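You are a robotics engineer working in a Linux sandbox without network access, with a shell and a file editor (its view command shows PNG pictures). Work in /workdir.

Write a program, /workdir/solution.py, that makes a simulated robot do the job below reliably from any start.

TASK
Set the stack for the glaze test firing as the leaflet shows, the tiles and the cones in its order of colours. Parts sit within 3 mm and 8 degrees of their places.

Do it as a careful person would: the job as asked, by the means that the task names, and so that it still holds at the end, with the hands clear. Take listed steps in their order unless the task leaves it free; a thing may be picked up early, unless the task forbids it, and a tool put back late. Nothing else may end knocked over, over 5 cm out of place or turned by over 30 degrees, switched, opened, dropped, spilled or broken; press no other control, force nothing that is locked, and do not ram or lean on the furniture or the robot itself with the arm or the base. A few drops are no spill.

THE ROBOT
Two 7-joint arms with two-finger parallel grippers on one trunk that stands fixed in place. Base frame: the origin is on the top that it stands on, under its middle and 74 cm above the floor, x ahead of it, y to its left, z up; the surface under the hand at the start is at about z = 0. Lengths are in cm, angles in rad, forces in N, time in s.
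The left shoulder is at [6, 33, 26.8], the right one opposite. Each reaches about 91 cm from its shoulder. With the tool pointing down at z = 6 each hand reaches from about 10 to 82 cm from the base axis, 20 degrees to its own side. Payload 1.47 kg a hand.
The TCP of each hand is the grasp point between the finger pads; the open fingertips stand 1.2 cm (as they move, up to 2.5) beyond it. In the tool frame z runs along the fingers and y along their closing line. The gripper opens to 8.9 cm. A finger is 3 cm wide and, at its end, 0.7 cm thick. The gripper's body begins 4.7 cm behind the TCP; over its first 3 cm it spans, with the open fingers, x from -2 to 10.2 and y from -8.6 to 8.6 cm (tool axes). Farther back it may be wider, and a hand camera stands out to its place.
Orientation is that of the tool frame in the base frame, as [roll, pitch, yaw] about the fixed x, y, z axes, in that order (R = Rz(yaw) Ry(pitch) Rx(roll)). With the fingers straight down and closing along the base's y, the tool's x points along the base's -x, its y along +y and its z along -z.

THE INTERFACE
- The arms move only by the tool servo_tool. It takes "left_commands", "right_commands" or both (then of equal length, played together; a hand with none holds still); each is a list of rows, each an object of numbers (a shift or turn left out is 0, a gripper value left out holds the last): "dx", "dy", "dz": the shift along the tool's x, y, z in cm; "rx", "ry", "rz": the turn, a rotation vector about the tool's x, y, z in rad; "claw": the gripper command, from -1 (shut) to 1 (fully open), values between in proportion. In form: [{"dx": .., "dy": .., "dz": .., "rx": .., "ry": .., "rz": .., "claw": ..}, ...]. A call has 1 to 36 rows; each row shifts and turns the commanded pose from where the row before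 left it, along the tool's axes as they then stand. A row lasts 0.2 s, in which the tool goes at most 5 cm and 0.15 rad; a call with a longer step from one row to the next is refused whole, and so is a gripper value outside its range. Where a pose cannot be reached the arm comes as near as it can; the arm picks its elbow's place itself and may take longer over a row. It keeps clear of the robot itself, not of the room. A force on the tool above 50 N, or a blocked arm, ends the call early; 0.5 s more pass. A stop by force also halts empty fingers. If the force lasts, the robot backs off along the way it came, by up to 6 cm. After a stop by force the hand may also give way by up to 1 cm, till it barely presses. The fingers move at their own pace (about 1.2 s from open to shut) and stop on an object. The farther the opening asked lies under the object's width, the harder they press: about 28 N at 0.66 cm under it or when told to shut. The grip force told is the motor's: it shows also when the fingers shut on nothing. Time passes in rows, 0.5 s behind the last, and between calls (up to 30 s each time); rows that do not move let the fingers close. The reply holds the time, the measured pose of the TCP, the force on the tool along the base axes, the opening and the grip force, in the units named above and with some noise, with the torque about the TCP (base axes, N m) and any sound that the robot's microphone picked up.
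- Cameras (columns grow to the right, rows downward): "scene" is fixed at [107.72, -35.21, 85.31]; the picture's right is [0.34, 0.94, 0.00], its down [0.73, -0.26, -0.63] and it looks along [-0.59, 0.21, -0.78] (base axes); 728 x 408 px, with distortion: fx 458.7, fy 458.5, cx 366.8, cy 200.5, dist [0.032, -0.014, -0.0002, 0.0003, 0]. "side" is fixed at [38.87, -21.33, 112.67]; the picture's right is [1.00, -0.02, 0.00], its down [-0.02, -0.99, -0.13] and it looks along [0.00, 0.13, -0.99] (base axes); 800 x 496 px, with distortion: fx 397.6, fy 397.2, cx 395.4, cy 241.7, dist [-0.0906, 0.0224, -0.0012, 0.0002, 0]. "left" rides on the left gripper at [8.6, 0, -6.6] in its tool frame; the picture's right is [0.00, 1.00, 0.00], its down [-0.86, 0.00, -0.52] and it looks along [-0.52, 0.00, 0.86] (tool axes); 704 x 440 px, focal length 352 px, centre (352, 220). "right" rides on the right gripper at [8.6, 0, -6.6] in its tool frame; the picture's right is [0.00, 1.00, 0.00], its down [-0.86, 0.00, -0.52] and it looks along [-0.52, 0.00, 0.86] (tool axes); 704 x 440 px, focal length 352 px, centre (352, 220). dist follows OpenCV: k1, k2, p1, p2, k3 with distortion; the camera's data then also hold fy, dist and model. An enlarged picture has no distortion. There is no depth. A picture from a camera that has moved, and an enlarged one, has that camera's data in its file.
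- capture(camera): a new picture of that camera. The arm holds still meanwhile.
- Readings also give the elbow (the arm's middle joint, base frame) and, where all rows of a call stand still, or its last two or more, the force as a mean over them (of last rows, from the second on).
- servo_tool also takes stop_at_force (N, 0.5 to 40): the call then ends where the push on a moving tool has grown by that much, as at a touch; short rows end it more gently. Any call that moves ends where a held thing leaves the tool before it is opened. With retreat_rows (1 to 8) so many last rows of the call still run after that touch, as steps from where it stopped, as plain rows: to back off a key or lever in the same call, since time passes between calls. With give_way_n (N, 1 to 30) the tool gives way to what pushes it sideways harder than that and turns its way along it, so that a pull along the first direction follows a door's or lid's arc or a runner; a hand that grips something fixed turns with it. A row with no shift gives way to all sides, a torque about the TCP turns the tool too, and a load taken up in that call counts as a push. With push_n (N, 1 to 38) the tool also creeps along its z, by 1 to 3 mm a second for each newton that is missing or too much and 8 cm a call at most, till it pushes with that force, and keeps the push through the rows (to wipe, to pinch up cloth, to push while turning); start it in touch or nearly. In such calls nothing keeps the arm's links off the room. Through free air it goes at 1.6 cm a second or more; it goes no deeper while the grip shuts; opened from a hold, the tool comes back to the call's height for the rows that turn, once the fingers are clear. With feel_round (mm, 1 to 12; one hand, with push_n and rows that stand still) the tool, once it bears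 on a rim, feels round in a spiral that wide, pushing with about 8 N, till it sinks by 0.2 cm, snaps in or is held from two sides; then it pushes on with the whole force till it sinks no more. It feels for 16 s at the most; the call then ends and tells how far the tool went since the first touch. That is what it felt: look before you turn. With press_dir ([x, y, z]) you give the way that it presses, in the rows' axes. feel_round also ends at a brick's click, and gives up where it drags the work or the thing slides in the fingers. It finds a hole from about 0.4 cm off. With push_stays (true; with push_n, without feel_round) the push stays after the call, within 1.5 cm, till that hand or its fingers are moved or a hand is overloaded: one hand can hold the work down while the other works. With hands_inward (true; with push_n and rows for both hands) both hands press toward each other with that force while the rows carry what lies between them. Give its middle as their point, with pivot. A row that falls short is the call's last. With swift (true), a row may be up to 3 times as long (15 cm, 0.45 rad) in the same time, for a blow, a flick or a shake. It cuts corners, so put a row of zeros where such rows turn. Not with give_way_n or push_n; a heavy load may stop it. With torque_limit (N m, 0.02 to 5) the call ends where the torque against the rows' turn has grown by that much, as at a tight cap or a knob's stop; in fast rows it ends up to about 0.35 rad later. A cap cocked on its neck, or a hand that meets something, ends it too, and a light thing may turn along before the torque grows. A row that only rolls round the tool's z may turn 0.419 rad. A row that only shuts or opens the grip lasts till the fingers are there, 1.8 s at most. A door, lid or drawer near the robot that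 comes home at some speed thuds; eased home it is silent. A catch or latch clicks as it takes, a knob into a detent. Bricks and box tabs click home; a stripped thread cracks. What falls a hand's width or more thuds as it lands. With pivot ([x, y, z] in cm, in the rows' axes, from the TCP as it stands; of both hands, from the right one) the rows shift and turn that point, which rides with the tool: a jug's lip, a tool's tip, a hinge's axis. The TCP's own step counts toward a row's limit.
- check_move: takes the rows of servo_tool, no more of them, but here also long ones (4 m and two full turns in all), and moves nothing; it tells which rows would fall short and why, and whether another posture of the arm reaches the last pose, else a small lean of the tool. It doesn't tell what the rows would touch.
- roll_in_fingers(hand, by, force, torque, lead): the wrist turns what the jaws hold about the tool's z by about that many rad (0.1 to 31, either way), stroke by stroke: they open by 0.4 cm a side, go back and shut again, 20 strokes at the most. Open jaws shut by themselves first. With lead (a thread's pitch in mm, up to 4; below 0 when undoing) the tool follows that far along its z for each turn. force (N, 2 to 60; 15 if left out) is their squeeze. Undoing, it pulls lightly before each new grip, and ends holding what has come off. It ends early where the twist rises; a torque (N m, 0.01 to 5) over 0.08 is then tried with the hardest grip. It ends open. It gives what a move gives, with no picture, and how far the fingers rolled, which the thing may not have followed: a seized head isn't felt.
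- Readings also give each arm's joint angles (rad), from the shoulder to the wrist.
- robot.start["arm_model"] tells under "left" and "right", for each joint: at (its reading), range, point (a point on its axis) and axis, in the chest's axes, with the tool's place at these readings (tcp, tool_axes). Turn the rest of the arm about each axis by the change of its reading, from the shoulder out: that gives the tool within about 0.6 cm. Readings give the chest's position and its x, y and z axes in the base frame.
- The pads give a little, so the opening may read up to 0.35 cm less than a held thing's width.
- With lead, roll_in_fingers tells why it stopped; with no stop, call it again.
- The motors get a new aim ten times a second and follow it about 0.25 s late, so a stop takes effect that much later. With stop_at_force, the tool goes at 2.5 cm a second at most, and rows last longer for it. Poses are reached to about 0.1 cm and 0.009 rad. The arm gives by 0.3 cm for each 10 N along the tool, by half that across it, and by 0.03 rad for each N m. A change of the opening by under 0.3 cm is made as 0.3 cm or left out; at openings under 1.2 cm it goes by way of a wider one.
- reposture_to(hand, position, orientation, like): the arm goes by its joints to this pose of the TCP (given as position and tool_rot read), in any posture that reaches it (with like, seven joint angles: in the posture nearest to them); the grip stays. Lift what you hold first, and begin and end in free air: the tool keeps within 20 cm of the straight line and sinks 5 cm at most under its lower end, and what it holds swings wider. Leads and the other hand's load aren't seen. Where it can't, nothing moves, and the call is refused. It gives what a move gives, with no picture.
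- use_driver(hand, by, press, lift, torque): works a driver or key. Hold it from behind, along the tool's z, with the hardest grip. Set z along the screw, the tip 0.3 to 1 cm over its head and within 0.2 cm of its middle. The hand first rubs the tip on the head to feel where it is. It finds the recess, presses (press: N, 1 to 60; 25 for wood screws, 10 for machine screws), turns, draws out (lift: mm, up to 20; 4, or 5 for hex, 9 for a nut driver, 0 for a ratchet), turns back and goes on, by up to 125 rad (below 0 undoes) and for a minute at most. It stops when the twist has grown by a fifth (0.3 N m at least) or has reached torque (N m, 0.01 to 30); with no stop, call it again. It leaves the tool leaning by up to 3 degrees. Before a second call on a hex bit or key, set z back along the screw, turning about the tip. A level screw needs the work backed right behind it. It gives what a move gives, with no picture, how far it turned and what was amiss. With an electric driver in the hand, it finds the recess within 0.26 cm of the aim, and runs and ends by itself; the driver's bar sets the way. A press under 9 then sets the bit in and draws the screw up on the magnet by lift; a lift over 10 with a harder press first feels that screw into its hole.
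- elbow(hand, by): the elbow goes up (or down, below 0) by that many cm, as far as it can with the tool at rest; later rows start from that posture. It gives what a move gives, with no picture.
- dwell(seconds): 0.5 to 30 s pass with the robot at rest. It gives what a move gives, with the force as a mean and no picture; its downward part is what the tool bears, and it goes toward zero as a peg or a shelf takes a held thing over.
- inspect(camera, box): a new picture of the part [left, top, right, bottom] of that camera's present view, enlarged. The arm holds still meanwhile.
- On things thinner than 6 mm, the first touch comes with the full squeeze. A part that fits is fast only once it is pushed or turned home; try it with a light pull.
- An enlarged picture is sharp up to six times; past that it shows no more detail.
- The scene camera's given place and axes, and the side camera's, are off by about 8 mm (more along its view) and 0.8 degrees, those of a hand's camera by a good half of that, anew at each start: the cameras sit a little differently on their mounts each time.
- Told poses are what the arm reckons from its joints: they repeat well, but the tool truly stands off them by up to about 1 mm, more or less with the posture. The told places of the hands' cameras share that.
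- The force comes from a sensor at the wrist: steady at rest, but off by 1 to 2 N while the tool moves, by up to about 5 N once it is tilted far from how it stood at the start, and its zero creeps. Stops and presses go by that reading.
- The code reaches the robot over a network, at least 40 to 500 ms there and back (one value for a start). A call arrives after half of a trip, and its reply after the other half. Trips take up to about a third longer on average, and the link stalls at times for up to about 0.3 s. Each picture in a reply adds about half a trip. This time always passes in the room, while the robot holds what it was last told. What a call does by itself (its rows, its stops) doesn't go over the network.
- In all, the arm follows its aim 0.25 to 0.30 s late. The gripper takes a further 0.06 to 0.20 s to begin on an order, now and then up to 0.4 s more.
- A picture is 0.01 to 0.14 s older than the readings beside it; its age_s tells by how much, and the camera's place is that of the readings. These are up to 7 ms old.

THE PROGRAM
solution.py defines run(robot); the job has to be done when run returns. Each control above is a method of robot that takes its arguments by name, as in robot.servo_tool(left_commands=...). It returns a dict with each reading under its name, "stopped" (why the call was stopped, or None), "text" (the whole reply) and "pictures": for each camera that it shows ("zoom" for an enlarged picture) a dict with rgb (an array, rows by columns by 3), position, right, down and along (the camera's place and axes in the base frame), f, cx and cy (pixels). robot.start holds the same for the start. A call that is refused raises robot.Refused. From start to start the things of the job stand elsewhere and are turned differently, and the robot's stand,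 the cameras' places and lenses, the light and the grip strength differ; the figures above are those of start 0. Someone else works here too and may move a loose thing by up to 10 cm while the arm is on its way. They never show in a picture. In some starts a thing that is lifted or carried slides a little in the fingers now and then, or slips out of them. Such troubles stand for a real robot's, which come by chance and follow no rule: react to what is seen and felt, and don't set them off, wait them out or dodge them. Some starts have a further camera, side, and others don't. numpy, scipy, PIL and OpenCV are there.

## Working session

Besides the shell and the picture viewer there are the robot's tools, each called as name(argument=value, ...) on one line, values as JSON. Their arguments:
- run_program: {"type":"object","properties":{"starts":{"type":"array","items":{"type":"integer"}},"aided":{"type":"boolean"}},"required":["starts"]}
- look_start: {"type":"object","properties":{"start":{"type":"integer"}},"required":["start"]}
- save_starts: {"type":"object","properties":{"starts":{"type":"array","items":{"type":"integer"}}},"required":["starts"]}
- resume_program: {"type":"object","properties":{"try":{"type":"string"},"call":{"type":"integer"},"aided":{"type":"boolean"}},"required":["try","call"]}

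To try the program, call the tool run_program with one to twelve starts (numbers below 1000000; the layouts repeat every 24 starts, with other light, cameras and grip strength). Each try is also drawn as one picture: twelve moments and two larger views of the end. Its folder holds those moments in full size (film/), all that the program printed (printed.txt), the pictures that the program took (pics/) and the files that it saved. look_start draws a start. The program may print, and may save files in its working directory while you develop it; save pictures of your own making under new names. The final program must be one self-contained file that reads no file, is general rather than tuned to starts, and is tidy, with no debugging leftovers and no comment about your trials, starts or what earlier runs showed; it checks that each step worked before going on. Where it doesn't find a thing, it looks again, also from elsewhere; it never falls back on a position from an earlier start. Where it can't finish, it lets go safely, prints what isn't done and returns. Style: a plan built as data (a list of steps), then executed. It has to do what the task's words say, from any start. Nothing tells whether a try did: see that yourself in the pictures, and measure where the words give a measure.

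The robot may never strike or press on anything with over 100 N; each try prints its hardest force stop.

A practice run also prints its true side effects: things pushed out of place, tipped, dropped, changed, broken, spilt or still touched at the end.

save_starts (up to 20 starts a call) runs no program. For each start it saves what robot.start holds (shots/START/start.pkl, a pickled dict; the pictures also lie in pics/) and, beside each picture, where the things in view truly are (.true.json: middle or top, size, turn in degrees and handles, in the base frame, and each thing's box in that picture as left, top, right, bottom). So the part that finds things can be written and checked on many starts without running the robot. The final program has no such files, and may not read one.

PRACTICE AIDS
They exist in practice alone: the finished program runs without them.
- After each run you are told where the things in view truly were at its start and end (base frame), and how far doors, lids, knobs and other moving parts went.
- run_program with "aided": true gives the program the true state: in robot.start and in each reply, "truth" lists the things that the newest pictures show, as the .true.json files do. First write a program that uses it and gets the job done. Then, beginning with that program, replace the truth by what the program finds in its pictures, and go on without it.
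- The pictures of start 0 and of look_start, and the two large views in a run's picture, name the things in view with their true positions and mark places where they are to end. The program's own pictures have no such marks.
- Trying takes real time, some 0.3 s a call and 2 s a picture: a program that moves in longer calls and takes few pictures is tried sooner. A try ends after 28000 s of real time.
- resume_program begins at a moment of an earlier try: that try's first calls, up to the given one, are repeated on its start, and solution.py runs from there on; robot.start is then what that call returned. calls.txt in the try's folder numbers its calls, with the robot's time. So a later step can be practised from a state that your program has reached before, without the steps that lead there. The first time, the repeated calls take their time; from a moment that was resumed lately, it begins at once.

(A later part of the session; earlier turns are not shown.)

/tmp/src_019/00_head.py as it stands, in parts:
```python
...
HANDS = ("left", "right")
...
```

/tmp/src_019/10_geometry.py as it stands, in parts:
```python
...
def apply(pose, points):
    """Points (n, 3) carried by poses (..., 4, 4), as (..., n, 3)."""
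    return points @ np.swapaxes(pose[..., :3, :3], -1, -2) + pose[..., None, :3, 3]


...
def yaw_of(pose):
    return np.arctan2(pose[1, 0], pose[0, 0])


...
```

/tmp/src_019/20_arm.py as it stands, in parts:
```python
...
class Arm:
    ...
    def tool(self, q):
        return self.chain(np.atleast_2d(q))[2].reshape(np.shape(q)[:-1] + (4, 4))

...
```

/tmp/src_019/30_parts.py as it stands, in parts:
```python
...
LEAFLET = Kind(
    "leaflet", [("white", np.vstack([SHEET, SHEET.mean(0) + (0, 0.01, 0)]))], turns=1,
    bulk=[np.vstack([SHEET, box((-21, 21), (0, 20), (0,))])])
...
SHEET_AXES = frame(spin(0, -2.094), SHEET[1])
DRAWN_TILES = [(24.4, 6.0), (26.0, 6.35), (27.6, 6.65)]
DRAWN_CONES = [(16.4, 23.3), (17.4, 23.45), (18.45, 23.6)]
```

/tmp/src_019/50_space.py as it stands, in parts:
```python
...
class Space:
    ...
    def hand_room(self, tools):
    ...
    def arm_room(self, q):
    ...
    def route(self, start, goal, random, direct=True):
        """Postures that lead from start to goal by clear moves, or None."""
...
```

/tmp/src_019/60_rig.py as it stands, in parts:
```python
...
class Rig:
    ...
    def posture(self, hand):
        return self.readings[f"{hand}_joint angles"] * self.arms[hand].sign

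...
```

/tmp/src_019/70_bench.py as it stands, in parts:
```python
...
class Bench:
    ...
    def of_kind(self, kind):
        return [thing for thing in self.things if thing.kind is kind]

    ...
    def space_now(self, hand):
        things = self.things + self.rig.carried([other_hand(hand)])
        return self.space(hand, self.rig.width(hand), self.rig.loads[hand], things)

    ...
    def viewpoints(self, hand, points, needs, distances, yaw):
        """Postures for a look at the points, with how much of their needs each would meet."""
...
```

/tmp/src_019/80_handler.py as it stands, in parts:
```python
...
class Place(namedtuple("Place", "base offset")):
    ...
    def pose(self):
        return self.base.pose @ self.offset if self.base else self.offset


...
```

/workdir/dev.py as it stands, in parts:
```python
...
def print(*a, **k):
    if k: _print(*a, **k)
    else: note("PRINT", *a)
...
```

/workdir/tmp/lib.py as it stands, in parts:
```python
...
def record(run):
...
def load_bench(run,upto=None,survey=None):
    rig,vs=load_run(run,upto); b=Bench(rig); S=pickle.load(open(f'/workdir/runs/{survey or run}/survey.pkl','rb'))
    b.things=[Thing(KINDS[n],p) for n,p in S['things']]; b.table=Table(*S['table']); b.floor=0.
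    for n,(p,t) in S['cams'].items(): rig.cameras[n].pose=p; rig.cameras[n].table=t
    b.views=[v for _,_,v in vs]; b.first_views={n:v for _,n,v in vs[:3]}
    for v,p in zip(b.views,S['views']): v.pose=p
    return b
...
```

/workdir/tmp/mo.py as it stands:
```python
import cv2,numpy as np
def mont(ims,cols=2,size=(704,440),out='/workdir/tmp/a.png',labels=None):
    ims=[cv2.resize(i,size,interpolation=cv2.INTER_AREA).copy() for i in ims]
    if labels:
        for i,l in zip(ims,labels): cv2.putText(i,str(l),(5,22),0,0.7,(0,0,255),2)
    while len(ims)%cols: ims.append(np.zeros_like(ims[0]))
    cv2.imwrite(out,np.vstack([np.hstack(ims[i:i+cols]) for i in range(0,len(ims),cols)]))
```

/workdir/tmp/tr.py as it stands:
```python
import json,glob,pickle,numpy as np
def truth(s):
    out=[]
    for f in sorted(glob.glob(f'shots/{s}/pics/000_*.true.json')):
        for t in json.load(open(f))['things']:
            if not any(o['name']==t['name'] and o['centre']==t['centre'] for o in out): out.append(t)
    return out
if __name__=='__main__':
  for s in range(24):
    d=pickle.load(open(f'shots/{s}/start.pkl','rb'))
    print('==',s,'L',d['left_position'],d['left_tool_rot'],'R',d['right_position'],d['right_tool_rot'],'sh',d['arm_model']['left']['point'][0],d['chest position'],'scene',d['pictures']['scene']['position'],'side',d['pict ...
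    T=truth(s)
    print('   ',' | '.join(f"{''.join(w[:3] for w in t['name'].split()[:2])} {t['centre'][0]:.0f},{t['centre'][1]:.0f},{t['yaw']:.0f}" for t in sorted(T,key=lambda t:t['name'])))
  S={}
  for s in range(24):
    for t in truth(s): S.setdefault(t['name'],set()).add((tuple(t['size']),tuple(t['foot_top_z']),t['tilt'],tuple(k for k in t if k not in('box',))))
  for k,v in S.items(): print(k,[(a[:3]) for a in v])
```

```bash
cd /workdir/tmp && cat > t46.py <<'E'
from lib import *
b=load_bench('019_start8',None,'016_start8')
lf=b.of_kind(LEAFLET)[0]; sheet=lf.pose@SHEET_AXES
for places in (DRAWN_TILES,DRAWN_CONES):
  P=apply(sheet,np.array([(x,y,-.4) for x,y in places])); print(P, [b.rig.tool(h)[:3,3] for h in HANDS])
  for h in HANDS:
    for d in ((22,35),(20,41),(18,47)):
        o=list(b.viewpoints(h,P,np.ones(3),d,yaw_of(lf.pose)+np.pi/2)); print(h,d,len(o),sum(x[0]>0 for x in o))
E
python t46.py
```

```text
[[64.852 35.858 21.553]
 [66.449 35.659 21.249]
 [68.046 35.484 20.989]] [array([44.17, 13.98, 27.16]), array([ 39.074, -24.804,  28.204])]
left (22, 35) 1 1
left (20, 41) 5 5
left (18, 47) 4 4
right (22, 35) 0 0
right (20, 41) 0 0
right (18, 47) 0 0
[[56.72  27.337  6.567]
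 [57.719 27.247  6.437]
 [58.768 27.156  6.307]] [array([44.17, 13.98, 27.16]), array([ 39.074, -24.804,  28.204])]
left (22, 35) 7 7
left (20, 41) 6 6
left (18, 47) 3 3
right (22, 35) 4 4
right (20, 41) 6 6
right (18, 47) 4 4
```

```bash
cd /workdir/tmp && cat ../src/50_space.py | sed -n 60,202p; cat >> t46.py <<'E'
P=apply(sheet,np.array([(x,y,-.4) for x,y in DRAWN_TILES]))
sp=b.space_now('left'); q0=b.rig.posture('left'); print(q0, sp.arm_room(q0[None]), sp.hand_room(b.rig.tool('left')[None]))
for d in ((22,35),(20,41),(18,47)):
  for m,h,q in b.viewpoints('left',P,np.ones(3),d,yaw_of(lf.pose)+np.pi/2):
    r=sp.route(q0,q,b.random); print(round(m,2),q.round(2),r and len(r))
E
python t46.py | tail -12
```

```text
        room = np.minimum(room.reshape(points.shape[:2]), points[..., 2] - self.floor) - self.extra
        pose, peak = np.nonzero(length(self.peaks - tools[:, None, :3, 3]) < 25)
        local = np.einsum("nji,nj->ni", tools[pose, :3, :3], self.peaks[peak] - tools[pose, :3, 3])
        body = apply(tools, self.body)
        column = self.arm.column[0].distance(body.reshape(-1, 3)).reshape(body.shape[:2])
        room = np.hstack([room, column - COLUMN_ROOM]).min(1)
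        np.minimum.at(room, pose, nearest(self.bulk, local, TRAVEL_ROOM + 1))
        return room

    def arm_room(self, q):
        centres, tools = self.arm.spheres(q)
        links, radii = self.arm.links, self.arm.radii
        outer = centres[:, links < 7]
        room = nearest(self.solids, outer.reshape(-1, 3), FAR + 7).reshape(outer.shape[:2])
        room = np.minimum(room, outer[..., 2] - self.floor * (links[links < 7] > 4))
        room = (room - radii[links < 7]).min(1)
        outer = centres[:, (links > 4) & (links < 7)]
        column = self.arm.column[0].distance(outer.reshape(-1, 3)).reshape(outer.shape[:2])
        room = np.minimum(room, column.min(1) - 5)
        if self.load:
            corners = apply(tools @ self.load.pose, self.load.kind.corners[:8])
            centres = np.concatenate([centres, corners], 1)
            links, radii = np.r_[links, [7] * 8], np.r_[radii, [1] * 8]
        for these, (those, sizes) in (
                (links > 0, self.spheres),
                (links > 5, (centres[:, links < 4], radii[links < 4] - 1)),
                (links > 6, (centres[:, links == 4], radii[links == 4] - 1))):
            apart = length(centres[:, these, None] - those[..., None, :, :])
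            room = np.minimum(room, (apart - radii[these, None] - sizes).min((1, 2)))
        return room - ARM_ROOM

    def room(self, q):
        room = self.arm_room(q)
        free = room > -2
        if free.any():
            room[free] = np.minimum(room[free], self.hand_room(self.arm.tool(q[free])))
        return room

    def lean(self, tools):
        """How far a shelf in the hand leans; any other load may lean as it likes."""
        if not self.load or self.load.kind is not TOP_SHELF:
            return np.zeros(len(tools))
        return np.arccos((tools @ self.load.pose)[:, 2, 2].clip(-1, 1))

    def passable(self, starts, ends):
        """Which of these straight moves of the joints are clear and keep to the arm's rules."""
        first, last = self.arm.tool(starts)[:, :3, 3], self.arm.tool(ends)[:, :3, 3]
        rooms = np.c_[self.room(starts), self.room(ends)] - 0.3
        sweep = np.abs(ends - starts) @ (40, 40, 30, 30, 15, 15, 8)
        good = (starts[:, 5] * ends[:, 5] > 0) | (self.load is None)
        for parts in 2 ** np.arange(1, 8):
            index = np.repeat(np.flatnonzero(good & (sweep / parts > 1.5)), parts // 2)
            if not len(index):
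                break
            share = np.resize(np.arange(1, parts, 2) / parts, len(index))[:, None]
            q = starts[index] + share * (ends - starts)[index]
            tools, a, b = self.arm.tool(q), first[index], last[index]
            tcp = tools[:, :3, 3]
            along = np.sum((tcp - a) * (b - a), axis=1) / (length(b - a) ** 2 + 1e-6)
            fine = ((length(tcp - a - along.clip(0, 1)[:, None] * (b - a)) < 16)
                    & (tcp[:, 2] > np.minimum(a[:, 2], b[:, 2]) - 3.5) & (self.lean(tools) < 0.2))
            good[index[~fine]] = False
            needed = (rooms[index] + 0.05 * sweep[index, None] * np.c_[share, 1 - share]).min(1)
            index, q, needed = (a[good[index]] for a in (index, q, needed))
            if len(index):
                good[index[self.room(q) < needed.clip(max=TRAVEL_ROOM)]] = False
        return good

    def raised(self, q, height):
        tools = self.arm.tool(q)
        for share in (0.25, 0.5, 0.75, 1):
            q = self.arm.follow(q, at(z=height * share) @ tools, 1)
        return q

    def waypoints(self, start, goal, spread, random):
        """Free postures scattered round the way between two postures."""
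        ends = np.array([start, goal])
        high = [self.raised(ends, height) for height in (6, 12, 22)]
        share = random.uniform(0, 1, (90, 1)).round(1)
        q = high[1][0] + share * (high[1][1] - high[1][0]) + random.normal(0, spread, (90, 7))
        for _ in range(4 if self.load and self.load.kind is TOP_SHELF else 0):
            loads = self.arm.tool(q) @ self.load.pose
            level = frame(spin(2, np.arctan2(loads[:, 1, 0], loads[:, 0, 0])), loads[:, :3, 3])
            q = self.arm.follow(q, level @ inverse(self.load.pose), 2)
        q = np.vstack([*high, q])
        q = q[(self.arm.room_in_joints(q) > 0.12) & (self.lean(self.arm.tool(q)) < 0.05)
              & (np.abs(q[:, 1]) < max(LOW_ELBOW, *np.abs(ends[:, 1]))) & (np.abs(q[:, 5]) > BENT_WRIST)]
        return q[self.room(q) > TRAVEL_ROOM + 0.4] if len(q) else q

    def route(self, start, goal, random, direct=True):
        """Postures that lead from start to goal by clear moves, or None."""
        if direct and self.passable(start[None], goal[None])[0]:
            return [goal]
        if self.load and start[5] * goal[5] < 0:
            return None
        trees = [[(0.0, [start])], [(0.0, [goal])]]
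        tried = {(0, 0)}
        for spread in (0.15, 0.3, 0.45, 0.6, 0.8, 0.5, 1.0, 0.7, 1.2):
            samples = self.waypoints(start, goal, spread, random)
            for tree in trees if len(samples) else ():
                costs, tips = np.array([c for c, _ in tree]), np.array([p[-1] for _, p in tree])
                prices = travel_time(samples[:, None], tips)
                parents = (prices + 0.2 * costs).argmin(1)
                for n in np.flatnonzero(self.passable(tips[parents], samples)):
                    cost, path = tree[parents[n]]
                    tree.append((cost + prices[n, parents[n]], path + [samples[n]]))
            (out, a), (back, b) = ((np.array([c for c, _ in t]), np.array([p[-1] for _, p in t]))
                                   for t in trees)
            joins = travel_time(a[:, None], b)
            ranking = np.argsort(joins * 2 + out[:, None] + back, axis=None)
            pairs = (divmod(int(n), len(b)) for n in ranking)
            pairs = list(itertools.islice((pair for pair in pairs if pair not in tried), 80))
            tried.update(pairs)
            i, j = np.reshape(pairs, (-1, 2)).T.astype(int)
            joined = self.passable(a[i], b[j]) if pairs else np.zeros(0, bool)
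            if joined.any():
                best = np.where(joined, joins[i, j] + out[i] + back[j], np.inf).argmin()
                return self.shortened(trees[0][i[best]][1] + trees[1][j[best]][1][::-1], direct)
        return None

    def shortened(self, path, direct):
        """The path without its start and without the postures that can be left out."""
        path, kept, here = np.array(path), [], 0
        while here < len(path) - 1:
            clear = self.passable(np.tile(path[here], (len(path) - here - 1, 1)), path[here + 1:])
            clear[-1] &= direct or here > 0
            here += 1 + max(np.flatnonzero(clear), default=0)
            kept.append(path[here])
        return kept


def easy(arm, q):
    """Which postures the robot readily takes and leaves."""
    return (arm.room_in_joints(q) > 0.25) & (np.abs(q[:, 1]) < LOW_ELBOW) & (q[:, 5] > BENT_WRIST)


def travel_time(a, b):
    """About how many seconds a move between postures takes; the wrist is slow to bend over."""
    change = np.abs(a - b)
    return (1.2 * change.any(-1) + 0.8 * change.max(-1) + 0.5 * change @ (1, 1, 0.8, 0.8, 0.5, 0.5, 0.1)
            + 5 * (a[..., 5] * b[..., 5] < 0))


 [57.719 27.247  6.437]
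 [58.768 27.156  6.307]] [array([44.17, 13.98, 27.16]), array([ 39.074, -24.804,  28.204])]
left (22, 35) 7 7
left (20, 41) 6 6
left (18, 47) 3 3
right (22, 35) 4 4
right (20, 41) 6 6
right (18, 47) 4 4
[ 0.641 -0.881 -0.386  2.428 -0.22   1.613  0.942] [3.774] [2.6]
2.59 [ 1.93 -0.6  -1.47  1.66 -0.72  1.32  2.17] None
2.54 [-0.57  0.41  0.7   1.32 -0.11  1.4   1.78] None
2.45 [-0.56  0.88  1.31  0.93 -0.79  1.79  1.78] None
```

```bash
cd /workdir && cat src/55_grips.py src/75_planner.py
```

```text
# ------------------------------------------------------------------- grips and approaches

PLAY = 1.4              # the jaws open this much wider than the part
STAND_OFF = 7.0         # a look from close by is taken this far back along the fingers
SHELF_LEAN = 0.44       # a low shelf is raised to this lean before it leaves its rest
# How far the jaws are tilted to get under a low shelf, how far they then reach over its
# edge, and the cost of that.
WEDGES = [(0.72, 2.7, 0), (0.84, 2.5, 2), (0.96, 2.25, 8)]

# tool is the tool's pose in the part's axes while the part is carried. Jaws that come askew
# turn the part by that angle as they shut.
Grip = namedtuple("Grip", "tool width cost wedge bite askew", defaults=[0, 0, 0])
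# A way of meeting a part at a pose. grip is the grip, turned by one of the part's symmetries;
# empty and loaded are the tool's poses from the part outward; the postures are those at the
# part and at the ends of these ways.
Station = namedtuple("Station", "cost grip empty loaded opening posture empty_posture loaded_posture")


def shelf_grips():
    """Grips on the top shelf's edges: square ones that start as a wedge, and level ones."""
    for side, half, offsets in ((0, 10.25, (0, 2.6, 5.2)), (np.pi / 2, 8, (0, 2.3, 4.5, 7))):
        offsets = {sign * offset for offset in offsets for sign in (1, -1)}
        styles = [(0, *wedge) for wedge in WEDGES] + [(skew, 0, 3.4, 3 * abs(skew)) for skew in (-0.7, 0, 0.7)]
        for offset, roll, (skew, wedge, bite, cost) in itertools.product(
                offsets, (np.pi / 2, -np.pi / 2), styles):
            axes = pointing(side + skew - roll, 0, roll)
            edge = spin(2, side) @ (-half, offset, 0.45)
            tool = frame(axes, edge + axes[:, 2] * (bite - fingertip_reach(0.9)))
            yield Grip(tool, 0.9, cost + 0.7 * abs(offset), wedge, bite)


@functools.cache
def grips_of(kind):
    """The ways to hold a part, the plainest first."""
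    grips = list(shelf_grips()) if kind is TOP_SHELF else []
    for hold, tilt in itertools.product(kind.holds, np.radians(np.arange(-75, 46, 15))):
        for yaw in (0, np.pi) if kind.turns in (1, 3) else (0,):
            axes = pointing(yaw, tilt)
            pad = (0.8 * np.sign(tilt), 0, fingertip_reach(hold.width) - (0.8 if tilt else 1.0))
            cost = hold.cost + 5 * abs(tilt) + 3 * tilt ** 2
            grips.append(Grip(frame(axes, hold.point - axes @ pad), hold.width, cost))
            if kind in (SETTER, PLAQUE) and not hold.cost and 0.4 < abs(tilt) < 0.8:
                grips += [grips[-1]._replace(cost=cost + 60, askew=turn) for turn in (-0.6, 0.6)]
            if kind.turns == 3 and tilt < -0.9:
                grips += [grips[-1]._replace(cost=cost + 60, askew=turn) for turn in (-0.35, 0.35)]
    return sorted(grips, key=lambda grip: grip.cost)


def fallen_grips(thing):
    """Grips across a part that lies on its side, with a lean toward its top end for standing it up."""
    kind, pose, grips = thing.kind, thing.pose, []
    if kind in (SETTER, PLAQUE, TOP_SHELF):
        return grips
    width = np.ptp(kind.corners[:, 0]) if kind.turns == 2 else kind.holds[0].width
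    tip, heading = fingertip_reach(width), np.arctan2(pose[1, 2], pose[0, 2])
    for lean, side in itertools.product(np.radians((45, 35, 25, 15)), (1, -1)):
        point = pose @ (0, 0, max(kind.holds[0].point[2], 0.45 + 3 * np.cos(lean)), 1)
        inset = np.clip((point[2] - 0.18) / (np.sin(lean) + np.cos(lean)), 0, 1.2)
        axes = pointing(heading + (side > 0) * np.pi, side * lean)
        tool = frame(axes, point[:3] - axes @ (side * (1.6 - inset), 0, tip - inset))
        grips.append(Grip(inverse(pose) @ tool, width, 0))
    return grips


def rise_of(kind):
    """How far a part is lifted straight up, to be clear of where it sits."""
    return 2.5 if kind is not TOP_SHELF else 1.5


def lies_low(kind, pose):
    """Whether this is a shelf that lies too low for a level hand."""
    return kind is TOP_SHELF and pose[2, 3] < 6


def ways(kind, pose, grip):
    """The tool's poses from a part outward, empty and loaded, and the opening to come with."""
    tool = pose @ at(yaw=grip.askew) @ grip.tool
    if kind is not TOP_SHELF:
        above = at(z=rise_of(kind)) @ tool
        way = [tool, above, above @ at(z=-STAND_OFF / 2), above @ at(z=-STAND_OFF)]
        return way, way, min(grip.width + PLAY + 6 * abs(grip.askew), FULL_OPENING)
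    if not lies_low(kind, pose):
        loaded = [at(z=z) @ tool for z in (0, rise_of(kind), 3.5, 6)]
        return [tool @ at(z=-z) for z in (0, 3, 6, 9)], loaded, grip.width + PLAY
    return shelf_pickup(pose, grip)


def shelf_pickup(pose, grip):
    """The ways for a low shelf.

    The tilted jaws wedge its edge, and flatten as they raise it about the far end of its rest.
    """
    inward = grip.tool[:3, 2]
    ahead = frame(np.c_[inward, np.cross((0, 0, 1), inward), (0, 0, 1)])
    tool, ahead = inverse(ahead) @ grip.tool, pose @ ahead
    edge, hinge = (-10.25, 4.7) if abs(inward[0]) > 0.7 else (-8, 5.1)

    def jaws(lean, wedge, play=0.0):
        """The tool and its opening when the shelf leans, and the jaws stand at an angle to it."""
        width = (0.9 + grip.bite * max(0, np.sin(wedge))) / np.cos(wedge) + play
        tilted = spin(1, wedge)
        tcp = tilted @ (grip.bite - fingertip_reach(width), 0, width / 2 - play / 5) + (edge, tool[1, 3], 0)
        raised = ahead @ at(hinge) @ frame(spin(1, lean)) @ at(-hinge)
        return raised @ frame(tilted @ tool[:3, :3], tcp), width

    entry, opening = jaws(0, grip.wedge, 1.0)
    shares = np.linspace(0, 1, 7)
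    arc = [jaws(SHELF_LEAN * share, (grip.wedge + 0.03) * (1 - share ** 1.4) - 0.03)[0] for share in shares]
    level = at(z=13) @ pose @ grip.tool
    loaded = arc + [at(z=3) @ arc[-1], between(at(z=3) @ arc[-1], level, 0.5), level]
    return [entry @ at(z=-z) for z in (0, 3, 6.5, 10)], loaded, opening


def stations(kind, pose, grip, space_for):
    """The stations at which an arm can meet a part with that grip, the cheapest first.

    space_for(width, load, also) gives the arm's space without the part, plus the things in also.
    """
    if lies_low(kind, pose) and not grip.wedge:
        return []
    grips = [grip._replace(tool=turn @ grip.tool) for turn in symmetries(kind)]
    empty, loaded, opening = map(np.array, zip(*(ways(kind, pose, g) for g in grips)))
    bare = space_for(opening[0], None, [Thing(kind, pose)])
    full = space_for(grip.width, Thing(kind, inverse(grip.tool)), [])
    arm = bare.arm
    rooms = [space.hand_room(way.reshape(-1, 4, 4)).reshape(way.shape[:2]) for space, way in (
        (bare, empty), (full, loaded[:, -3:]), (space_for(grip.width, None, []), loaded[:, :-3]))]
    hand_room = np.hstack(rooms).min(1)
    usable = np.flatnonzero((hand_room > TIGHT_ROOM) & (rooms[0][:, -1] > 1) & (rooms[1][:, -1] > 1))
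    index, q = arm.postures(empty[usable, 0], max(32, 200 // len(grips)))
    if not len(index):
        return []
    blind, screens = np.zeros(len(grips)), Screens(full.solids)
    marks = apply(pose, 0.9 * kind.corners[::len(kind.corners) // 16 + 1] + (0, 0, 0.3))
    for n in usable[np.unique(index)] if kind is not TOP_SHELF else ():
        blind[n] = np.mean([screens.hide(eye[:3, 3], marks) for eye in empty[n, 1::2] @ HAND_CAMERA])
    index, room = usable[index], bare.arm_room(q)
    index, q, room = index[room > 0], q[room > 0], room[room > 0]
    slack, ends, swing = arm.room_in_joints(q), [], 0
    for way, space in ((empty, bare), (loaded, full)):
        end = q
        for n in range(1, way.shape[1] if len(q) else 0):
            end = arm.follow(end, way[index, n])
            missed = np.maximum(*gap(arm.tool(end), way[index, n])) > 0.02
            slack = np.minimum(slack, arm.room_in_joints(end) - missed)
            room = np.minimum(room, space.arm_room(end))
        ends.append(end)
        swing = swing + np.abs(end - q).max(1)
    cost = (grip.cost + 3 * swing + 25 * (0.4 - slack).clip(0) + 1.5 * (4 - room).clip(0)
            + 8 * (0.7 - hand_room[index]).clip(0) + 25 * blind[index] + 15 * (np.abs(q[:, 1]) - LOW_ELBOW).clip(0))
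    bend = np.abs([end[:, 5] for end in ends]).min(0)
    cost += 20 * (BENT_WRIST + 0.1 - bend).clip(0) + 4 * (q[:, 5] < 0) * (kind is not TOP_SHELF)
    good = np.flatnonzero((slack > 0.1) & (room > 0))
    return [Station(cost[n], grips[index[n]], empty[index[n]], loaded[index[n]], opening[0],
                    q[n], ends[0][n], ends[1][n]) for n in good[np.argsort(cost[good])][:150]]


# ---------------------------------------------------------------------- planning a transfer

# A station that a hand goes to, and the postures that lead there.
Leg = namedtuple("Leg", "hand station route")
# A hand, the stations at which it takes a thing and sets it down, and the cost of that.
Option = namedtuple("Option", "cost hand source target")
Transfer = namedtuple("Transfer", "leg goal")


class Planner:
    """Plans how a thing gets to a pose while the other things stay where they are."""

    def __init__(self, bench, thing, things=None):
        self.bench, self.rig, self.thing, self.kind = bench, bench.rig, thing, thing.kind
        self.riders, self.known = bench.riders(thing), {}
        self.things = bench.others(thing, *self.riders) if things is None else things
        self.fallen = thing in bench.things and thing.pose[2, 2] < 0.9
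        self.grips = fallen_grips(thing) if self.fallen else grips_of(thing.kind)

    def space(self, hand, width, load=None, also=()):
        """An arm's space. What stands on the thing only counts where the thing itself does."""
        things = [*self.things, *also, *self.riders * bool(also)]
        return self.bench.space(hand, width, load, things, alone=True)

    def stations(self, pose, hand, grip):
        key = pose.tobytes(), hand, grip.tool.tobytes(), grip.askew
            found = stations(self.kind, pose, grip, functools.partial(self.space, hand))
            for tool in (tool for shunned, tool in self.bench.shunned if shunned == hand):
                found = [s._replace(cost=s.cost + 40 * np.less(gap(s.empty[0], tool), (5, 0.5)).all())
                         for s in found]
            self.known[key] = sorted((s for s in found if s.cost < grip.cost + 80), key=lambda s: s.cost)

    def reachable(self):
        """Whether a hand can get at the thing with a plain grip."""
        return any(self.stations(self.thing.pose, hand, grip)
                   for grip in self.grips if grip.cost < 20 for hand in HANDS)

    def empty_leg(self, hand, station, pose):
        """The way of an empty hand to a station at the thing, or None."""
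        space = self.space(hand, station.opening, None, [Thing(self.kind, pose)])
        route = space.route(self.rig.posture(hand), station.empty_posture, self.bench.random)
        return route and Leg(hand, station, route)

    def loaded_leg(self, hand, station, begin):
        """The way of a hand that holds the thing from a posture to a station, or None."""
        space = self.space(hand, station.grip.width, Thing(self.kind, inverse(station.grip.tool)))
        route = space.route(begin, station.loaded_posture, self.bench.random)
        return route and Leg(hand, station, route)

    def options(self, start, goal, onward=False):
        """The cheapest pairs of stations at which one arm can take the thing and set it down."""
        options = []
        for grip, hand in itertools.product(self.grips, HANDS):
            if len(options) > 12 and grip.cost + 12 > min(option.cost for option in options):
                break
            ends = (start, hand, grip), (goal, hand, grip._replace(askew=0))
            if not all(self.stations(*end) for end in (ends[::-1] if onward else ends)):
                continue
            sources, targets = (self.stations(*end) for end in ends)
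            starts, stops = (np.array([s.loaded_posture for s in group]) for group in (sources, targets))
            reach = travel_time(np.array([s.empty_posture for s in sources]), self.rig.posture(hand))
            costs = (travel_time(starts[:, None], stops) + np.c_[0.6 * reach + [s.cost for s in sources]]
                     + [t.cost for t in targets])
            costs[np.outer(starts[:, 5], stops[:, 5]) < 0] = np.inf
            for _ in range(5):
                i, j = np.unravel_index(costs.argmin(), costs.shape)
                if costs[i, j] < np.inf:
                    options.append(Option(costs[i, j], hand, sources[i], targets[j]))
                costs[np.ix_(length(starts - starts[i]) < 1.5, length(stops - stops[j]) < 1.5)] = np.inf
        return sorted(options, key=lambda option: option.cost)

    def routed(self, options, start):
        """The leg to the source of the first option for which there are clear routes, or None."""
        for _, hand, source, target in options[:14]:
            leg = self.loaded_leg(hand, target, source.loaded_posture) and self.empty_leg(hand, source, start)
            if leg:
                return leg
        return None

    def direct(self, goal):
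        leg = self.routed(self.options(self.thing.pose, goal), self.thing.pose)
        return leg and Transfer(leg, goal)

    def pickup(self, goal):
        """A transfer that only gets the thing into a hand, or None."""
        sources = [(hand, station) for grip, hand in itertools.product(self.grips, HANDS)
                   for station in unlike(self.stations(self.thing.pose, hand, grip), 2)]
        for hand, station in sorted(sources, key=lambda source: source[1].cost)[:14]:
            leg = self.empty_leg(hand, station, self.thing.pose)
            if leg:
                return Transfer(leg, goal)
        return None

    def parking_places(self, keep_off):
        """Poses at which the thing can stand on the table for a while, away from some points."""
        places = self.bench.table.area(3)[3:-3, 3:-3].reshape(-1, 3)
        room = nearest(MAST + solids_of(self.things), places + (0, 0, 1), 20) - self.kind.radius
        for point in keep_off:
            room = np.minimum(room, length((places - point)[:, :2]) - 20)
        reach = np.array([length((places - arm.shoulder)[:, :2]) for arm in self.rig.arms.values()])
        costs = (np.abs(reach.min(0) - 40) + 0.3 * reach.max(0) + 5 * (9 - room).clip(0)
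                 + 0.2 * length(places - keep_off[-1]))
        costs[(room < 2) | (reach.min(0) < 20)] = np.inf
        poses = []
        while len(poses) < 16 and costs.min() < np.inf:
            best = places[costs.argmin()]
            poses += [at(*best, self.bench.random.uniform(-np.pi, np.pi)) for _ in range(2)]
            costs[length(places - best) < 8] = np.inf
        return poses

    def parking(self, keep_off, goal=None):
        """A transfer to a place on the table; with a goal, to one from where another leads there."""
        pairs = []
        for place in self.parking_places(keep_off):
            first = self.options(self.thing.pose, place)
            second = first and (goal is None or self.options(place, goal, True))
            if second:
                pairs.append((first[0].cost + (goal is not None and second[0].cost), place, first, second))
            if len(pairs) > 3:
                break
        for _, place, first, second in sorted(pairs, key=lambda pair: pair[0]):
            leg = (goal is None or self.routed(second, place)) and self.routed(first, self.thing.pose)
            if leg:
                return Transfer(leg, place)
        return None

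    def transfer(self, goal):
        """The next transfer on the thing's way to the goal, or None."""
        if self.kind is TOP_SHELF:
            return self.direct(goal) or self.pickup(goal)
        if self.fallen:
            return self.parking([goal[:3, 3]])
        return self.direct(goal) or self.parking([goal[:3, 3]], goal)

    def targets(self, hand, grip, goal, begin):
        """The stations at the goal, each with its cost from a posture, the cheapest first."""
        return sorted(((station.cost + 2 * travel_time(station.loaded_posture, begin), station)
                       for station in self.stations(goal, hand, grip) if station.loaded_posture[5] * begin[5] > 0),
                      key=lambda pair: pair[0])

    def delivery(self, hand, grip, goal, begin, tries=6):
        """The leg on which a hand that holds the thing brings it to the goal, or None."""
        targets = unlike([station for _, station in self.targets(hand, grip, goal, begin)], tries)
        return next(filter(None, (self.loaded_leg(hand, station, begin) for station in targets)), None)

    def meetings(self, giver, grip, grips, goal):
        """Poses in the air with a station for either hand, as (cost, pose, given, taken)."""
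        taker, random = other_hand(giver), self.bench.random
        for _ in range(120):
            pose = at(*random.uniform((22, -30, 18, -np.pi), (65, 30, 38, np.pi)))
            given = self.targets(giver, grip, pose, self.rig.posture(giver))[:12:4]
            for n in random.permutation(len(grips))[:5 if given else 0]:
                pairs = [(cost + b.cost, a, b) for b in unlike(self.stations(pose, taker, grips[n]), 5)
                         for cost, a in given if self.apart({giver: a, taker: b}) > 3]
                if pairs:
                    yield min(((cost + (self.targets(taker, b.grip, goal, b.loaded_posture) or [[50]])[0][0],
                                pose, a, b) for cost, a, b in pairs), key=lambda meeting: meeting[0])

    def handover(self, giver, grip, goal):
        """A pose in the air, the giver's leg to it, and the station at which the other hand takes over.

        If no grip that suits the goal can be had, any other one is a step on the way.
        """
        taker = other_hand(giver)
        level = [other for other in self.grips if not other.wedge]
        useful = [other for other in level if self.stations(goal, taker, other)]
        for grips in filter(None, (useful, useful, level, level)):
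            meetings = itertools.islice(self.meetings(giver, grip, grips, goal), 40)
            for _, pose, given, taken in sorted(meetings, key=lambda meeting: meeting[0])[:8]:
                leg = self.loaded_leg(giver, given, self.rig.posture(giver))
                if leg and (grips is level or self.delivery(taker, taken.grip, goal, taken.loaded_posture, 2)):
                    return pose, leg, taken
        raise Trouble("the hands find no place to meet")

    def apart(self, stations):
        """The least room between the arms while they come to and leave their stations."""
        (a, a_radii), (b, b_radii) = (
            (arm.spheres(np.array([stations[hand].posture, stations[hand].empty_posture]))[0].reshape(-1, 3),
             np.tile(arm.radii, 2)) for hand, arm in self.rig.arms.items())
        return (length(a[:, None] - b) - a_radii[:, None] - b_radii).min()


def unlike(stations, count):
    """The first so many stations whose postures differ well from each other."""
    kept = []
    for station in stations:
        if len(kept) < count and all(length(station.posture - other.posture) > 1 for other in kept):
            kept.append(station)
    return kept
```

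```bash
cd /workdir && cat src/30_parts.py; sed -n 1,60p src/50_space.py
```

```text
# --------------------------------------------------------------------------- the things

# Points along the edges of convex patches: the edge's direction, its two faces, and the
# middle, number and colour of its patch.
Edges = namedtuple("Edges", "points lines faces middles patches colours")


def edges_of(patches):
    rows = []
    for number, (colour, corners) in enumerate(patches):
        middle = corners.mean(0)
        if np.ptp(corners[:, 2]) == 0:
            corners = np.vstack([corners, middle - (0, 0, 0.002)])
        hull = ConvexHull(corners)
        spacing = max(0.25, np.ptp(corners, axis=0).max() / 40)
        for face, k in itertools.product(range(len(hull.simplices)), range(3)):
            faces = hull.equations[[face, hull.neighbors[face, k]]]
            if face < hull.neighbors[face, k] and faces[0, :3] @ faces[1, :3] < 0.9995:
                a, b = corners[np.delete(hull.simplices[face], k)]
                count = max(1, round(length(b - a) / spacing))
                rows += [(a + (b - a) * (n + 0.5) / count, (b - a) / length(b - a), faces, middle,
                          number, colour or "") for n in range(count)]
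    return Edges(*map(np.array, zip(*rows)))


# Where the jaws take a thing: a point between the pads, its width there along y, and how
# much worse this is than the best place.
Hold = namedtuple("Hold", "point width cost", defaults=[0])


class Kind:
    """The shape of a thing, with its origin in the middle of its foot.

    pieces and marks are (colour, corners), and bulk is what takes up room if the pieces do
    not. turns counts the turns about z that leave it the same (0: it is round); stands is its
    pose before the job, and falls are the turns about x with which it may lie after a fall.
    """

    def __init__(self, name, pieces, marks=(), turns=2, holds=(), stands=at(), falls=(), count=1, bulk=()):
        self.name, self.turns, self.holds = name, turns, holds
        self.falls = falls
        self.stands, self.count = stands, count
        self.solids = [Solid(corners) for corners in bulk or [corners for _, corners in pieces]]
        self.edges = edges_of([*pieces, *marks])
        self.corners = np.vstack([corners for _, corners in pieces])
        self.height = self.corners[:, 2].max()
        self.middle = np.array([0, 0, self.height / 2])
        self.radius = length(self.corners - self.middle).max()
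        self.patches = [(colour, corners) for colour, corners in (*pieces, *marks) if colour]


class Thing:
    """A thing of some kind at a pose. Once it stands in the stack, it knows its place there."""

    def __init__(self, kind, pose):
        self.kind, self.pose, self.place = kind, pose, None

    @property
    def middle(self):
        return self.pose[:3, :3] @ self.kind.middle + self.pose[:3, 3]

    @property
    def solids(self):
        return [solid.moved(self.pose) for solid in self.kind.solids]


def solids_of(things):
    return [solid for thing in things for solid in thing.solids]


def symmetries(kind, round_count=24):
    count = kind.turns or round_count
    return frame(spin(2, np.arange(count) * 2 * np.pi / count))


def aligned(kind, pose, like):
    """The pose, turned by that symmetry of the kind which brings it nearest to another pose."""
    poses = pose @ symmetries(kind, 360)
    return poses[gap(poses, like)[1].argmin()]


def resting_poses(kind):
    """The poses in which a thing may stand or lie on something level, over the origin."""
    poses = [kind.stands]
    for turn in frame(spin(0, kind.falls)):
        poses.append(at(0, -(turn[1, :3] @ kind.middle), -apply(turn, kind.corners)[:, 2].min()) @ turn)
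    return poses


def triangle(side, z, x=0.0, y=0.0):
    return ring(side / np.sqrt(3), z, x, y, corners=3, start=np.pi / 2)


BAR = (0.0, -0.2)
DOTS = [(0.0, 6.2), (-8.3, -6.2), (8.3, -6.2)]
SLOTS = [(-4.9, 0.0), (0.0, 0.0), (4.9, 0.0)]
SOCKETS = [(-3.2, -0.27), (0.0, -0.27), (3.2, -0.27)]

BOTTOM_SHELF = Kind(
    "bottom shelf", [(None, slab(22, 18, (0, 1.6)))],
    [("white", slab(22, 18, (1.6,))), ("tan", slab(15.4, 3.8, (1.6,)) + (*BAR, 0))]
    + [("tan", ring(1.8, 1.6, x, y)) for x, y in DOTS], turns=1)
TOP_SHELF = Kind(
    "top shelf", [(None, slab(20.5, 16, (0, 0.9)))], [("white", slab(20.5, 16, (0.9,)))],
    stands=at(z=2.8))
SETTER = Kind(
    "setter", [("cream", slab(15, 3.4, (0, 2)))],
    [(None, slab(3.7, 0.9, (2.0,), x)) for x, _ in SLOTS],
    holds=[Hold((x, 0, 1.45), 3.4, abs(x)) for x in (0, -2.5, 2.5, -5, 5)])
TILES = {colour: Kind(
    f"{colour} tile", [(colour, slab(3.55, 0.77, (2.15, 5.95))), (None, slab(3.55, 0.77, (0, 2.15)))],
    holds=[Hold((0, 0, 3.9), 0.8)], stands=at(z=0.6), falls=(0, np.pi / 2, 1.1, 2.0)) for colour in ("red", "green", "blue")}
PROP = Kind(
    "prop", [("cream", cylinder(1.5, 0, 5)), (None, cylinder(0.72, 5, 5.85))], turns=0,
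    holds=[Hold((0, 0, 3.5), 3.0)], falls=[np.pi / 2], count=3)
EXTENSION = Kind(
    "extension", [("tan", cylinder(1.5, 0, 2.8))], [(None, ring(0.78, 2.8))], turns=0,
    holds=[Hold((0, 0, 1.6), 3.0), Hold((0, 0, 2.2), 3.0, 4)], falls=[np.pi / 2], count=3)
PLAQUE = Kind(
    "plaque", [("orange", slab(10.5, 3.6, (0, 1.6)))],
    [(None, triangle(2.04, 1.6, x, y)) for x, y in SOCKETS], turns=1,
    holds=[Hold((x, 0, 1.35), 3.6, abs(x)) for x in (0, -2, 2, -4, 4)])
CONES = {colour: Kind(
    f"{colour} cone", [(colour, np.vstack([triangle(1.8, 0), triangle(1.8, 2.5), triangle(0.7, 6)]))],
    turns=3, holds=[Hold((0, 0.26, 2.55), 1.56), Hold((0, 0.2, 3.7), 1.35, 25)], falls=[np.pi / 2]) for colour in ("yellow", "pink", "grey")}
CUP = Kind(
    "cup", [("teal", np.vstack([ring(2.49, 0), ring(2.72, 5.4)]))], [(None, ring(2.28, 5.4))], turns=0,
    holds=[Hold((0, 0, 3.2), 5.4)], falls=[1.53])
# How deep a part sinks into or onto the one that takes it.
SINKS = {EXTENSION: 0.85, **dict.fromkeys(TILES.values(), 1.4), **dict.fromkeys(CONES.values(), 1.1)}
RACK = Kind("tile rack", [("brown", slab(18, 4.5, (0, 1.9)))])
CONE_STAND = Kind("cone stand", [("brown", slab(13, 3.8, (0, 2.3)))])
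SHELF_REST = Kind("shelf rest", [("brown", slab(9.4, 10.2, (0, 2.8)))])
SHEET = np.array([(x, y, z) for x in (-21.05, 21.05) for y, z in ((0, 0.45), (15.05, 26.55))])
LEAFLET = Kind(
    "leaflet", [("white", np.vstack([SHEET, SHEET.mean(0) + (0, 0.01, 0)]))], turns=1,
    bulk=[np.vstack([SHEET, box((-21, 21), (0, 20), (0,))])])
# The sheet's axes from its top left corner, and where on it the tiles and cones are drawn.
SHEET_AXES = frame(spin(0, -2.094), SHEET[1])
DRAWN_TILES = [(24.4, 6.0), (26.0, 6.35), (27.6, 6.65)]
DRAWN_CONES = [(16.4, 23.3), (17.4, 23.45), (18.45, 23.6)]


# ------------------------------------------------------------------------ room to move in

TRAVEL_ROOM = 2.0       # kept around the hand and its load on free moves
TIGHT_ROOM = 0.15       # kept around the fingers beside a part
ARM_ROOM = 1.2          # kept around the arm's links on top of either
LOW_ELBOW = 1.2         # past this lean of the upper arm the robot raises its elbow by itself
BENT_WRIST = 0.3        # the robot finds no way to a wrist that is straighter than this
COLUMN_ROOM = 3.0       # the robot keeps the body of a hand this far from its arm's column
FAR = 5.0               # more room than this does not matter

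# The camera mast between the arms, and the space behind the robot's table.
MAST = [Solid(corners) for corners in (
    cylinder(5.1, 0, 4.2, corners=12), cylinder(3.8, 4, 7.2, corners=12),
    box((-11, 7.7), (-3, 3), (6.8, 9.7)),
    np.vstack([ring(2.3, 9, x=-1, corners=8), ring(2.3, 70, x=-15.6, corners=8)]),
    box((-24, 8), (-10, 10), (62, 100)))]
BEHIND = Solid(box((-100, -28), (-100, 100), (-1, 32)))


def wall_solids(wall):
    """The wall and the shelf on it, from the pose of the table's back edge (x into the wall)."""
    return [Solid(box(xs, (-200, 200), zs)).moved(wall)
            for xs, zs in (((1, 100), (-10, 200)), ((-21, 100), (71, 200)))]


def nearest(solids, points, reach):
    """Each point's distance from the solids, up to that reach."""
    distance = np.full(len(points), float(reach))
    order = np.argsort(points[:, 2])
    x, y, z = points[order].T
    for solid in solids:
        low, high = solid.low - reach, solid.high + reach
        a, b = np.searchsorted(z, (low[2], high[2]))
        near = order[a:b][(x[a:b] > low[0]) & (x[a:b] < high[0])
                          & (y[a:b] > low[1]) & (y[a:b] < high[1])]
        if len(near):
            distance[near] = np.minimum(distance[near], solid.distance(points[near]))
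    return distance


class Space:
    """The room that an arm has among solids, above a floor and beside the other arm's spheres.

    load is what the hand holds, as a thing in the tool's axes.
    """

    def __init__(self, arm, solids, spheres, width, load=None, floor=0.0):
        self.arm, self.solids, self.spheres, self.floor, self.load = arm, solids, spheres, floor, load
        self.points, self.extra = hand_skin(round(width, 1))
        self.body, self.bulk = self.points[self.extra == self.extra.max()], HAND_SOLIDS[:3]
        if load:
            more = skin(load.solids, max(1.2, load.kind.radius / 6))
            self.points, self.extra = np.vstack([self.points, more]), np.r_[self.extra, 0 * more[:, 0]]
            self.bulk = self.bulk + load.solids
        self.peaks = np.vstack([s.corners[::len(s.corners) // 9 + 1] for s in solids])

    def hand_room(self, tools):
        points = apply(tools, self.points)
        room = nearest(self.solids + self.arm.column, points.reshape(-1, 3), TRAVEL_ROOM + 1)
        room = np.minimum(room.reshape(points.shape[:2]), points[..., 2] - self.floor) - self.extra
```

```bash
cd /workdir && grep -H "left the tool" runs/01[5-9]_*/log.txt | grep PRINT | cut -c1-75; python - <<'E'
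import sys; sys.path.insert(0,'tmp')
from lib import *
for run in sorted(glob.glob('/workdir/runs/00*')):
    try:
        for n,name,k,r in record(run.split('/')[-1]):
            if name=='inspect': print(run,k,{a:b for a,b in r['pictures']['zoom'].items()}); raise SystemExit
    except FileNotFoundError: pass
E
cat src/45_fit.py | sed -n 135,264p
```

```text
runs/018_start14/log.txt:[165 t301 c48] PRINT prop 2: the right hand was st
runs/018_start16/log.txt:[288 t597 c80] PRINT top shelf: the left hand was 
runs/018_start18/log.txt:[140 t248 c37] PRINT prop 1: the right hand was st
runs/018_start19/log.txt:[128 t241 c36] PRINT prop 1: the right hand was st
runs/019_start18/log.txt:[131 t230 c31] PRINT prop 1: the right arm was sto
runs/019_start22/log.txt:[311 t671 c79] PRINT plaque: the right hand was st
runs/019_start3/log.txt:[344 t608 c80] PRINT plaque: the right hand was sto
    return support


Support = namedtuple("Support", "share count")


def as_seen(thing, view, others):
    """A thing's kind with only the edge points that a view shows clearly, each just where it shows."""
    index, points, normals, colours, _ = edges_in_view(view, thing.kind, thing.pose, Screens(solids_of(others)))
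    if len(index) < 10:
        return thing.kind
    pixels, depth = view.project(points)
    size = depth / view.focal[0]
    miss, clear = trace(view, pixels, normals, colours, max(2.5, 0.2 / np.median(size)))
    points = points + (normals * (miss * size)[:, None]) @ view.eye[:3, :2].T
    kind = copy.copy(thing.kind)
    edges = Edges(*(column[index] for column in kind.edges))._replace(points=apply(inverse(thing.pose), points))
    kind.edges, kind.solids = Edges(*(column[clear > 0.4] for column in edges)), []
    return kind


def grid(step, count):
    """Level shifts on a square grid."""
    steps = np.arange(-count, count + 1) * step
    return box(steps, steps, (0,))


def search(kind, pose, views, others, spread, turns):
    """The best match for the pose, after level shifts up to spread and those turns about
    the upright through its middle, as (score, thing)."""
    screens = Screens(solids_of(others))
    thing = Thing(kind, pose)
    views = [view for view in views if view.frames(apply(pose, kind.corners)).any()]
    for step in spread / 5 / 3 ** np.arange(2 + (spread > 6)):
        shifts, pivot = grid(step, 5), at(*thing.middle)
        poses = [pivot @ at(yaw=turn) @ inverse(pivot) @ thing.pose for turn in turns]
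        scores = np.array([match(kind, p, shifts, views, screens, 0.7 * step) for p in poses])
        turn, shift = np.unravel_index(scores.argmax(), scores.shape)
        thing.pose = at(*shifts[shift]) @ poses[turn]
        turns = np.arange(-2, 3) * (turns[1] - turns[0]) / 2.5 if len(turns) > 1 else [0]
    return scores.max(), thing


def all_turns(kind, pose):
    """Turns about the upright that cover every look of a thing that lies like this."""
    count = kind.turns if pose[2, 2] > 0.9 else 1
    return np.arange(0, 2 * np.pi / count - 0.01, np.pi / 15) if count else [0.0]


def settle(thing, views, others):
    """Fits a thing's edges, also with the turns that its colours do not tell apart."""
    upright = thing.pose[2, 2] > 0.9
    turns = {PLAQUE: (0, np.pi)}.get(thing.kind, (0,))
    if thing.kind.turns == 3 and upright:
        turns = np.arange(4) * np.pi / 6
    results, others = [], [other for other in others if other is not thing]
    reaches = [reach for reach in (2, 1.2, 0.6, 0.3, 0.15, 0.15) if reach < max(1, thing.kind.radius / 10)]
    for turn in turns:
        trial = Thing(thing.kind, thing.pose @ at(yaw=turn))
        freedoms = {trial: on_table(trial, 2, 0.5, 0 if upright else 0.2)}
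        results.append((fit([trial], views, others, freedoms, reaches)[trial], trial.pose))
    support, thing.pose = max(results, key=lambda result: result[0].share)
    return support


def chart(colour, views, area):
    """How much the views agree that each point of a grid has that colour."""
    votes, seen = np.zeros(area.shape[:2]), np.full(area.shape[:2], 0.3)
    coarse = area[1::3, 1::3]
    for view in views:
        sees = np.uint8(view.sees(coarse.reshape(-1, 3)).reshape(coarse.shape[:2]))
        sees = cv2.resize(sees, area.shape[1::-1], interpolation=cv2.INTER_NEAREST)
        votes += sees * view.chance(colour, view.project(area)[0])
        seen += sees
    return votes / seen


def spots(kind, stand, turns, views, area):
    """The places in an area (a grid of points) where a thing's colours gather, best first."""
    steps = np.array([area[1, 0] - area[0, 0], area[0, 1] - area[0, 0]])[:, :2]
    half = int((length(apply(stand, kind.corners)[:, :2]).max() + 2.5) / length(steps[0]))
    cells = np.moveaxis(np.mgrid[-half:half + 1, -half:half + 1], 0, -1) @ steps
    fields, charts = np.zeros((len(turns), *area.shape[:2])), {}
    for colour, corners in kind.patches:
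        corners = apply(stand, corners)
        key = colour, corners[:, 2].mean().round(1)
        if key not in charts:
            charts[key] = chart(colour, views, area + (0, 0, key[1]))
        for field, turn in zip(fields, turns):
            sides = ConvexHull(apply(at(yaw=turn), corners)[:, :2]).equations
            outside = (cells @ sides[:, :2].T + sides[:, 2]).max(-1)
            inner, outer = outside < 0.2, (outside > 0.5) & (outside < 2.5)
            stencil = inner / inner.sum() - outer / outer.sum()
            field += cv2.filter2D(charts[key], -1, stencil, borderType=cv2.BORDER_CONSTANT)
    field = fields.max(0) / len(kind.patches)
    peaks = (field > 0.12) & (field == cv2.dilate(field, np.ones((7, 7))))
    return area[peaks][np.argsort(-field[peaks])]


def overlaps(thing, solids):
    """Whether the core of a thing lies in any of the solids."""
    core = apply(thing.pose, (thing.kind.corners + thing.kind.middle) / 2)
    return nearest(solids, np.vstack([core, thing.middle]), 1).min() < -0.1


def find(kind, stands, views, others, area, count=1, turns=None):
    """The best matches in the area for things of a kind that lie in one of these ways."""
    matches = []
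    larger = solids_of(other for other in others if other.kind.radius >= kind.radius)
    for stand in stands:
        angles = turns or all_turns(kind, stand)
        places = spots(kind, stand, angles, views, area)
        off_the_robot = nearest(views[0].screens.solids, places + (0, 0, 0.5), 2) > 0.8
        poses = [at(*place) @ stand for place in places[off_the_robot]]
        poses = [pose for pose in poses if not overlaps(Thing(kind, pose), larger)]
        matches += [search(kind, pose, views, others, max(1.5, 0.3 * kind.radius), angles)
                    for pose in poses[:count + 3]]
    found = []
    for score, thing in sorted(matches, key=lambda pair: -pair[0])[:count + 3]:
        if score > 0.25:
            support = settle(thing, views, others)
            if support.share > 0.3 and not overlaps(thing, solids_of(others)):
                found.append((score + support.share, thing))
    best = []
    note("   ", kind.name, [(*t.pose[:2, 3].round(), round(s, 2)) for s, t in found])  #D
    for score, thing in sorted(found, key=lambda pair: -pair[0]):
        if len(best) < count and not overlaps(thing, solids_of(best)):
            thing.score = score  #D
            best.append(thing)
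    return best
```

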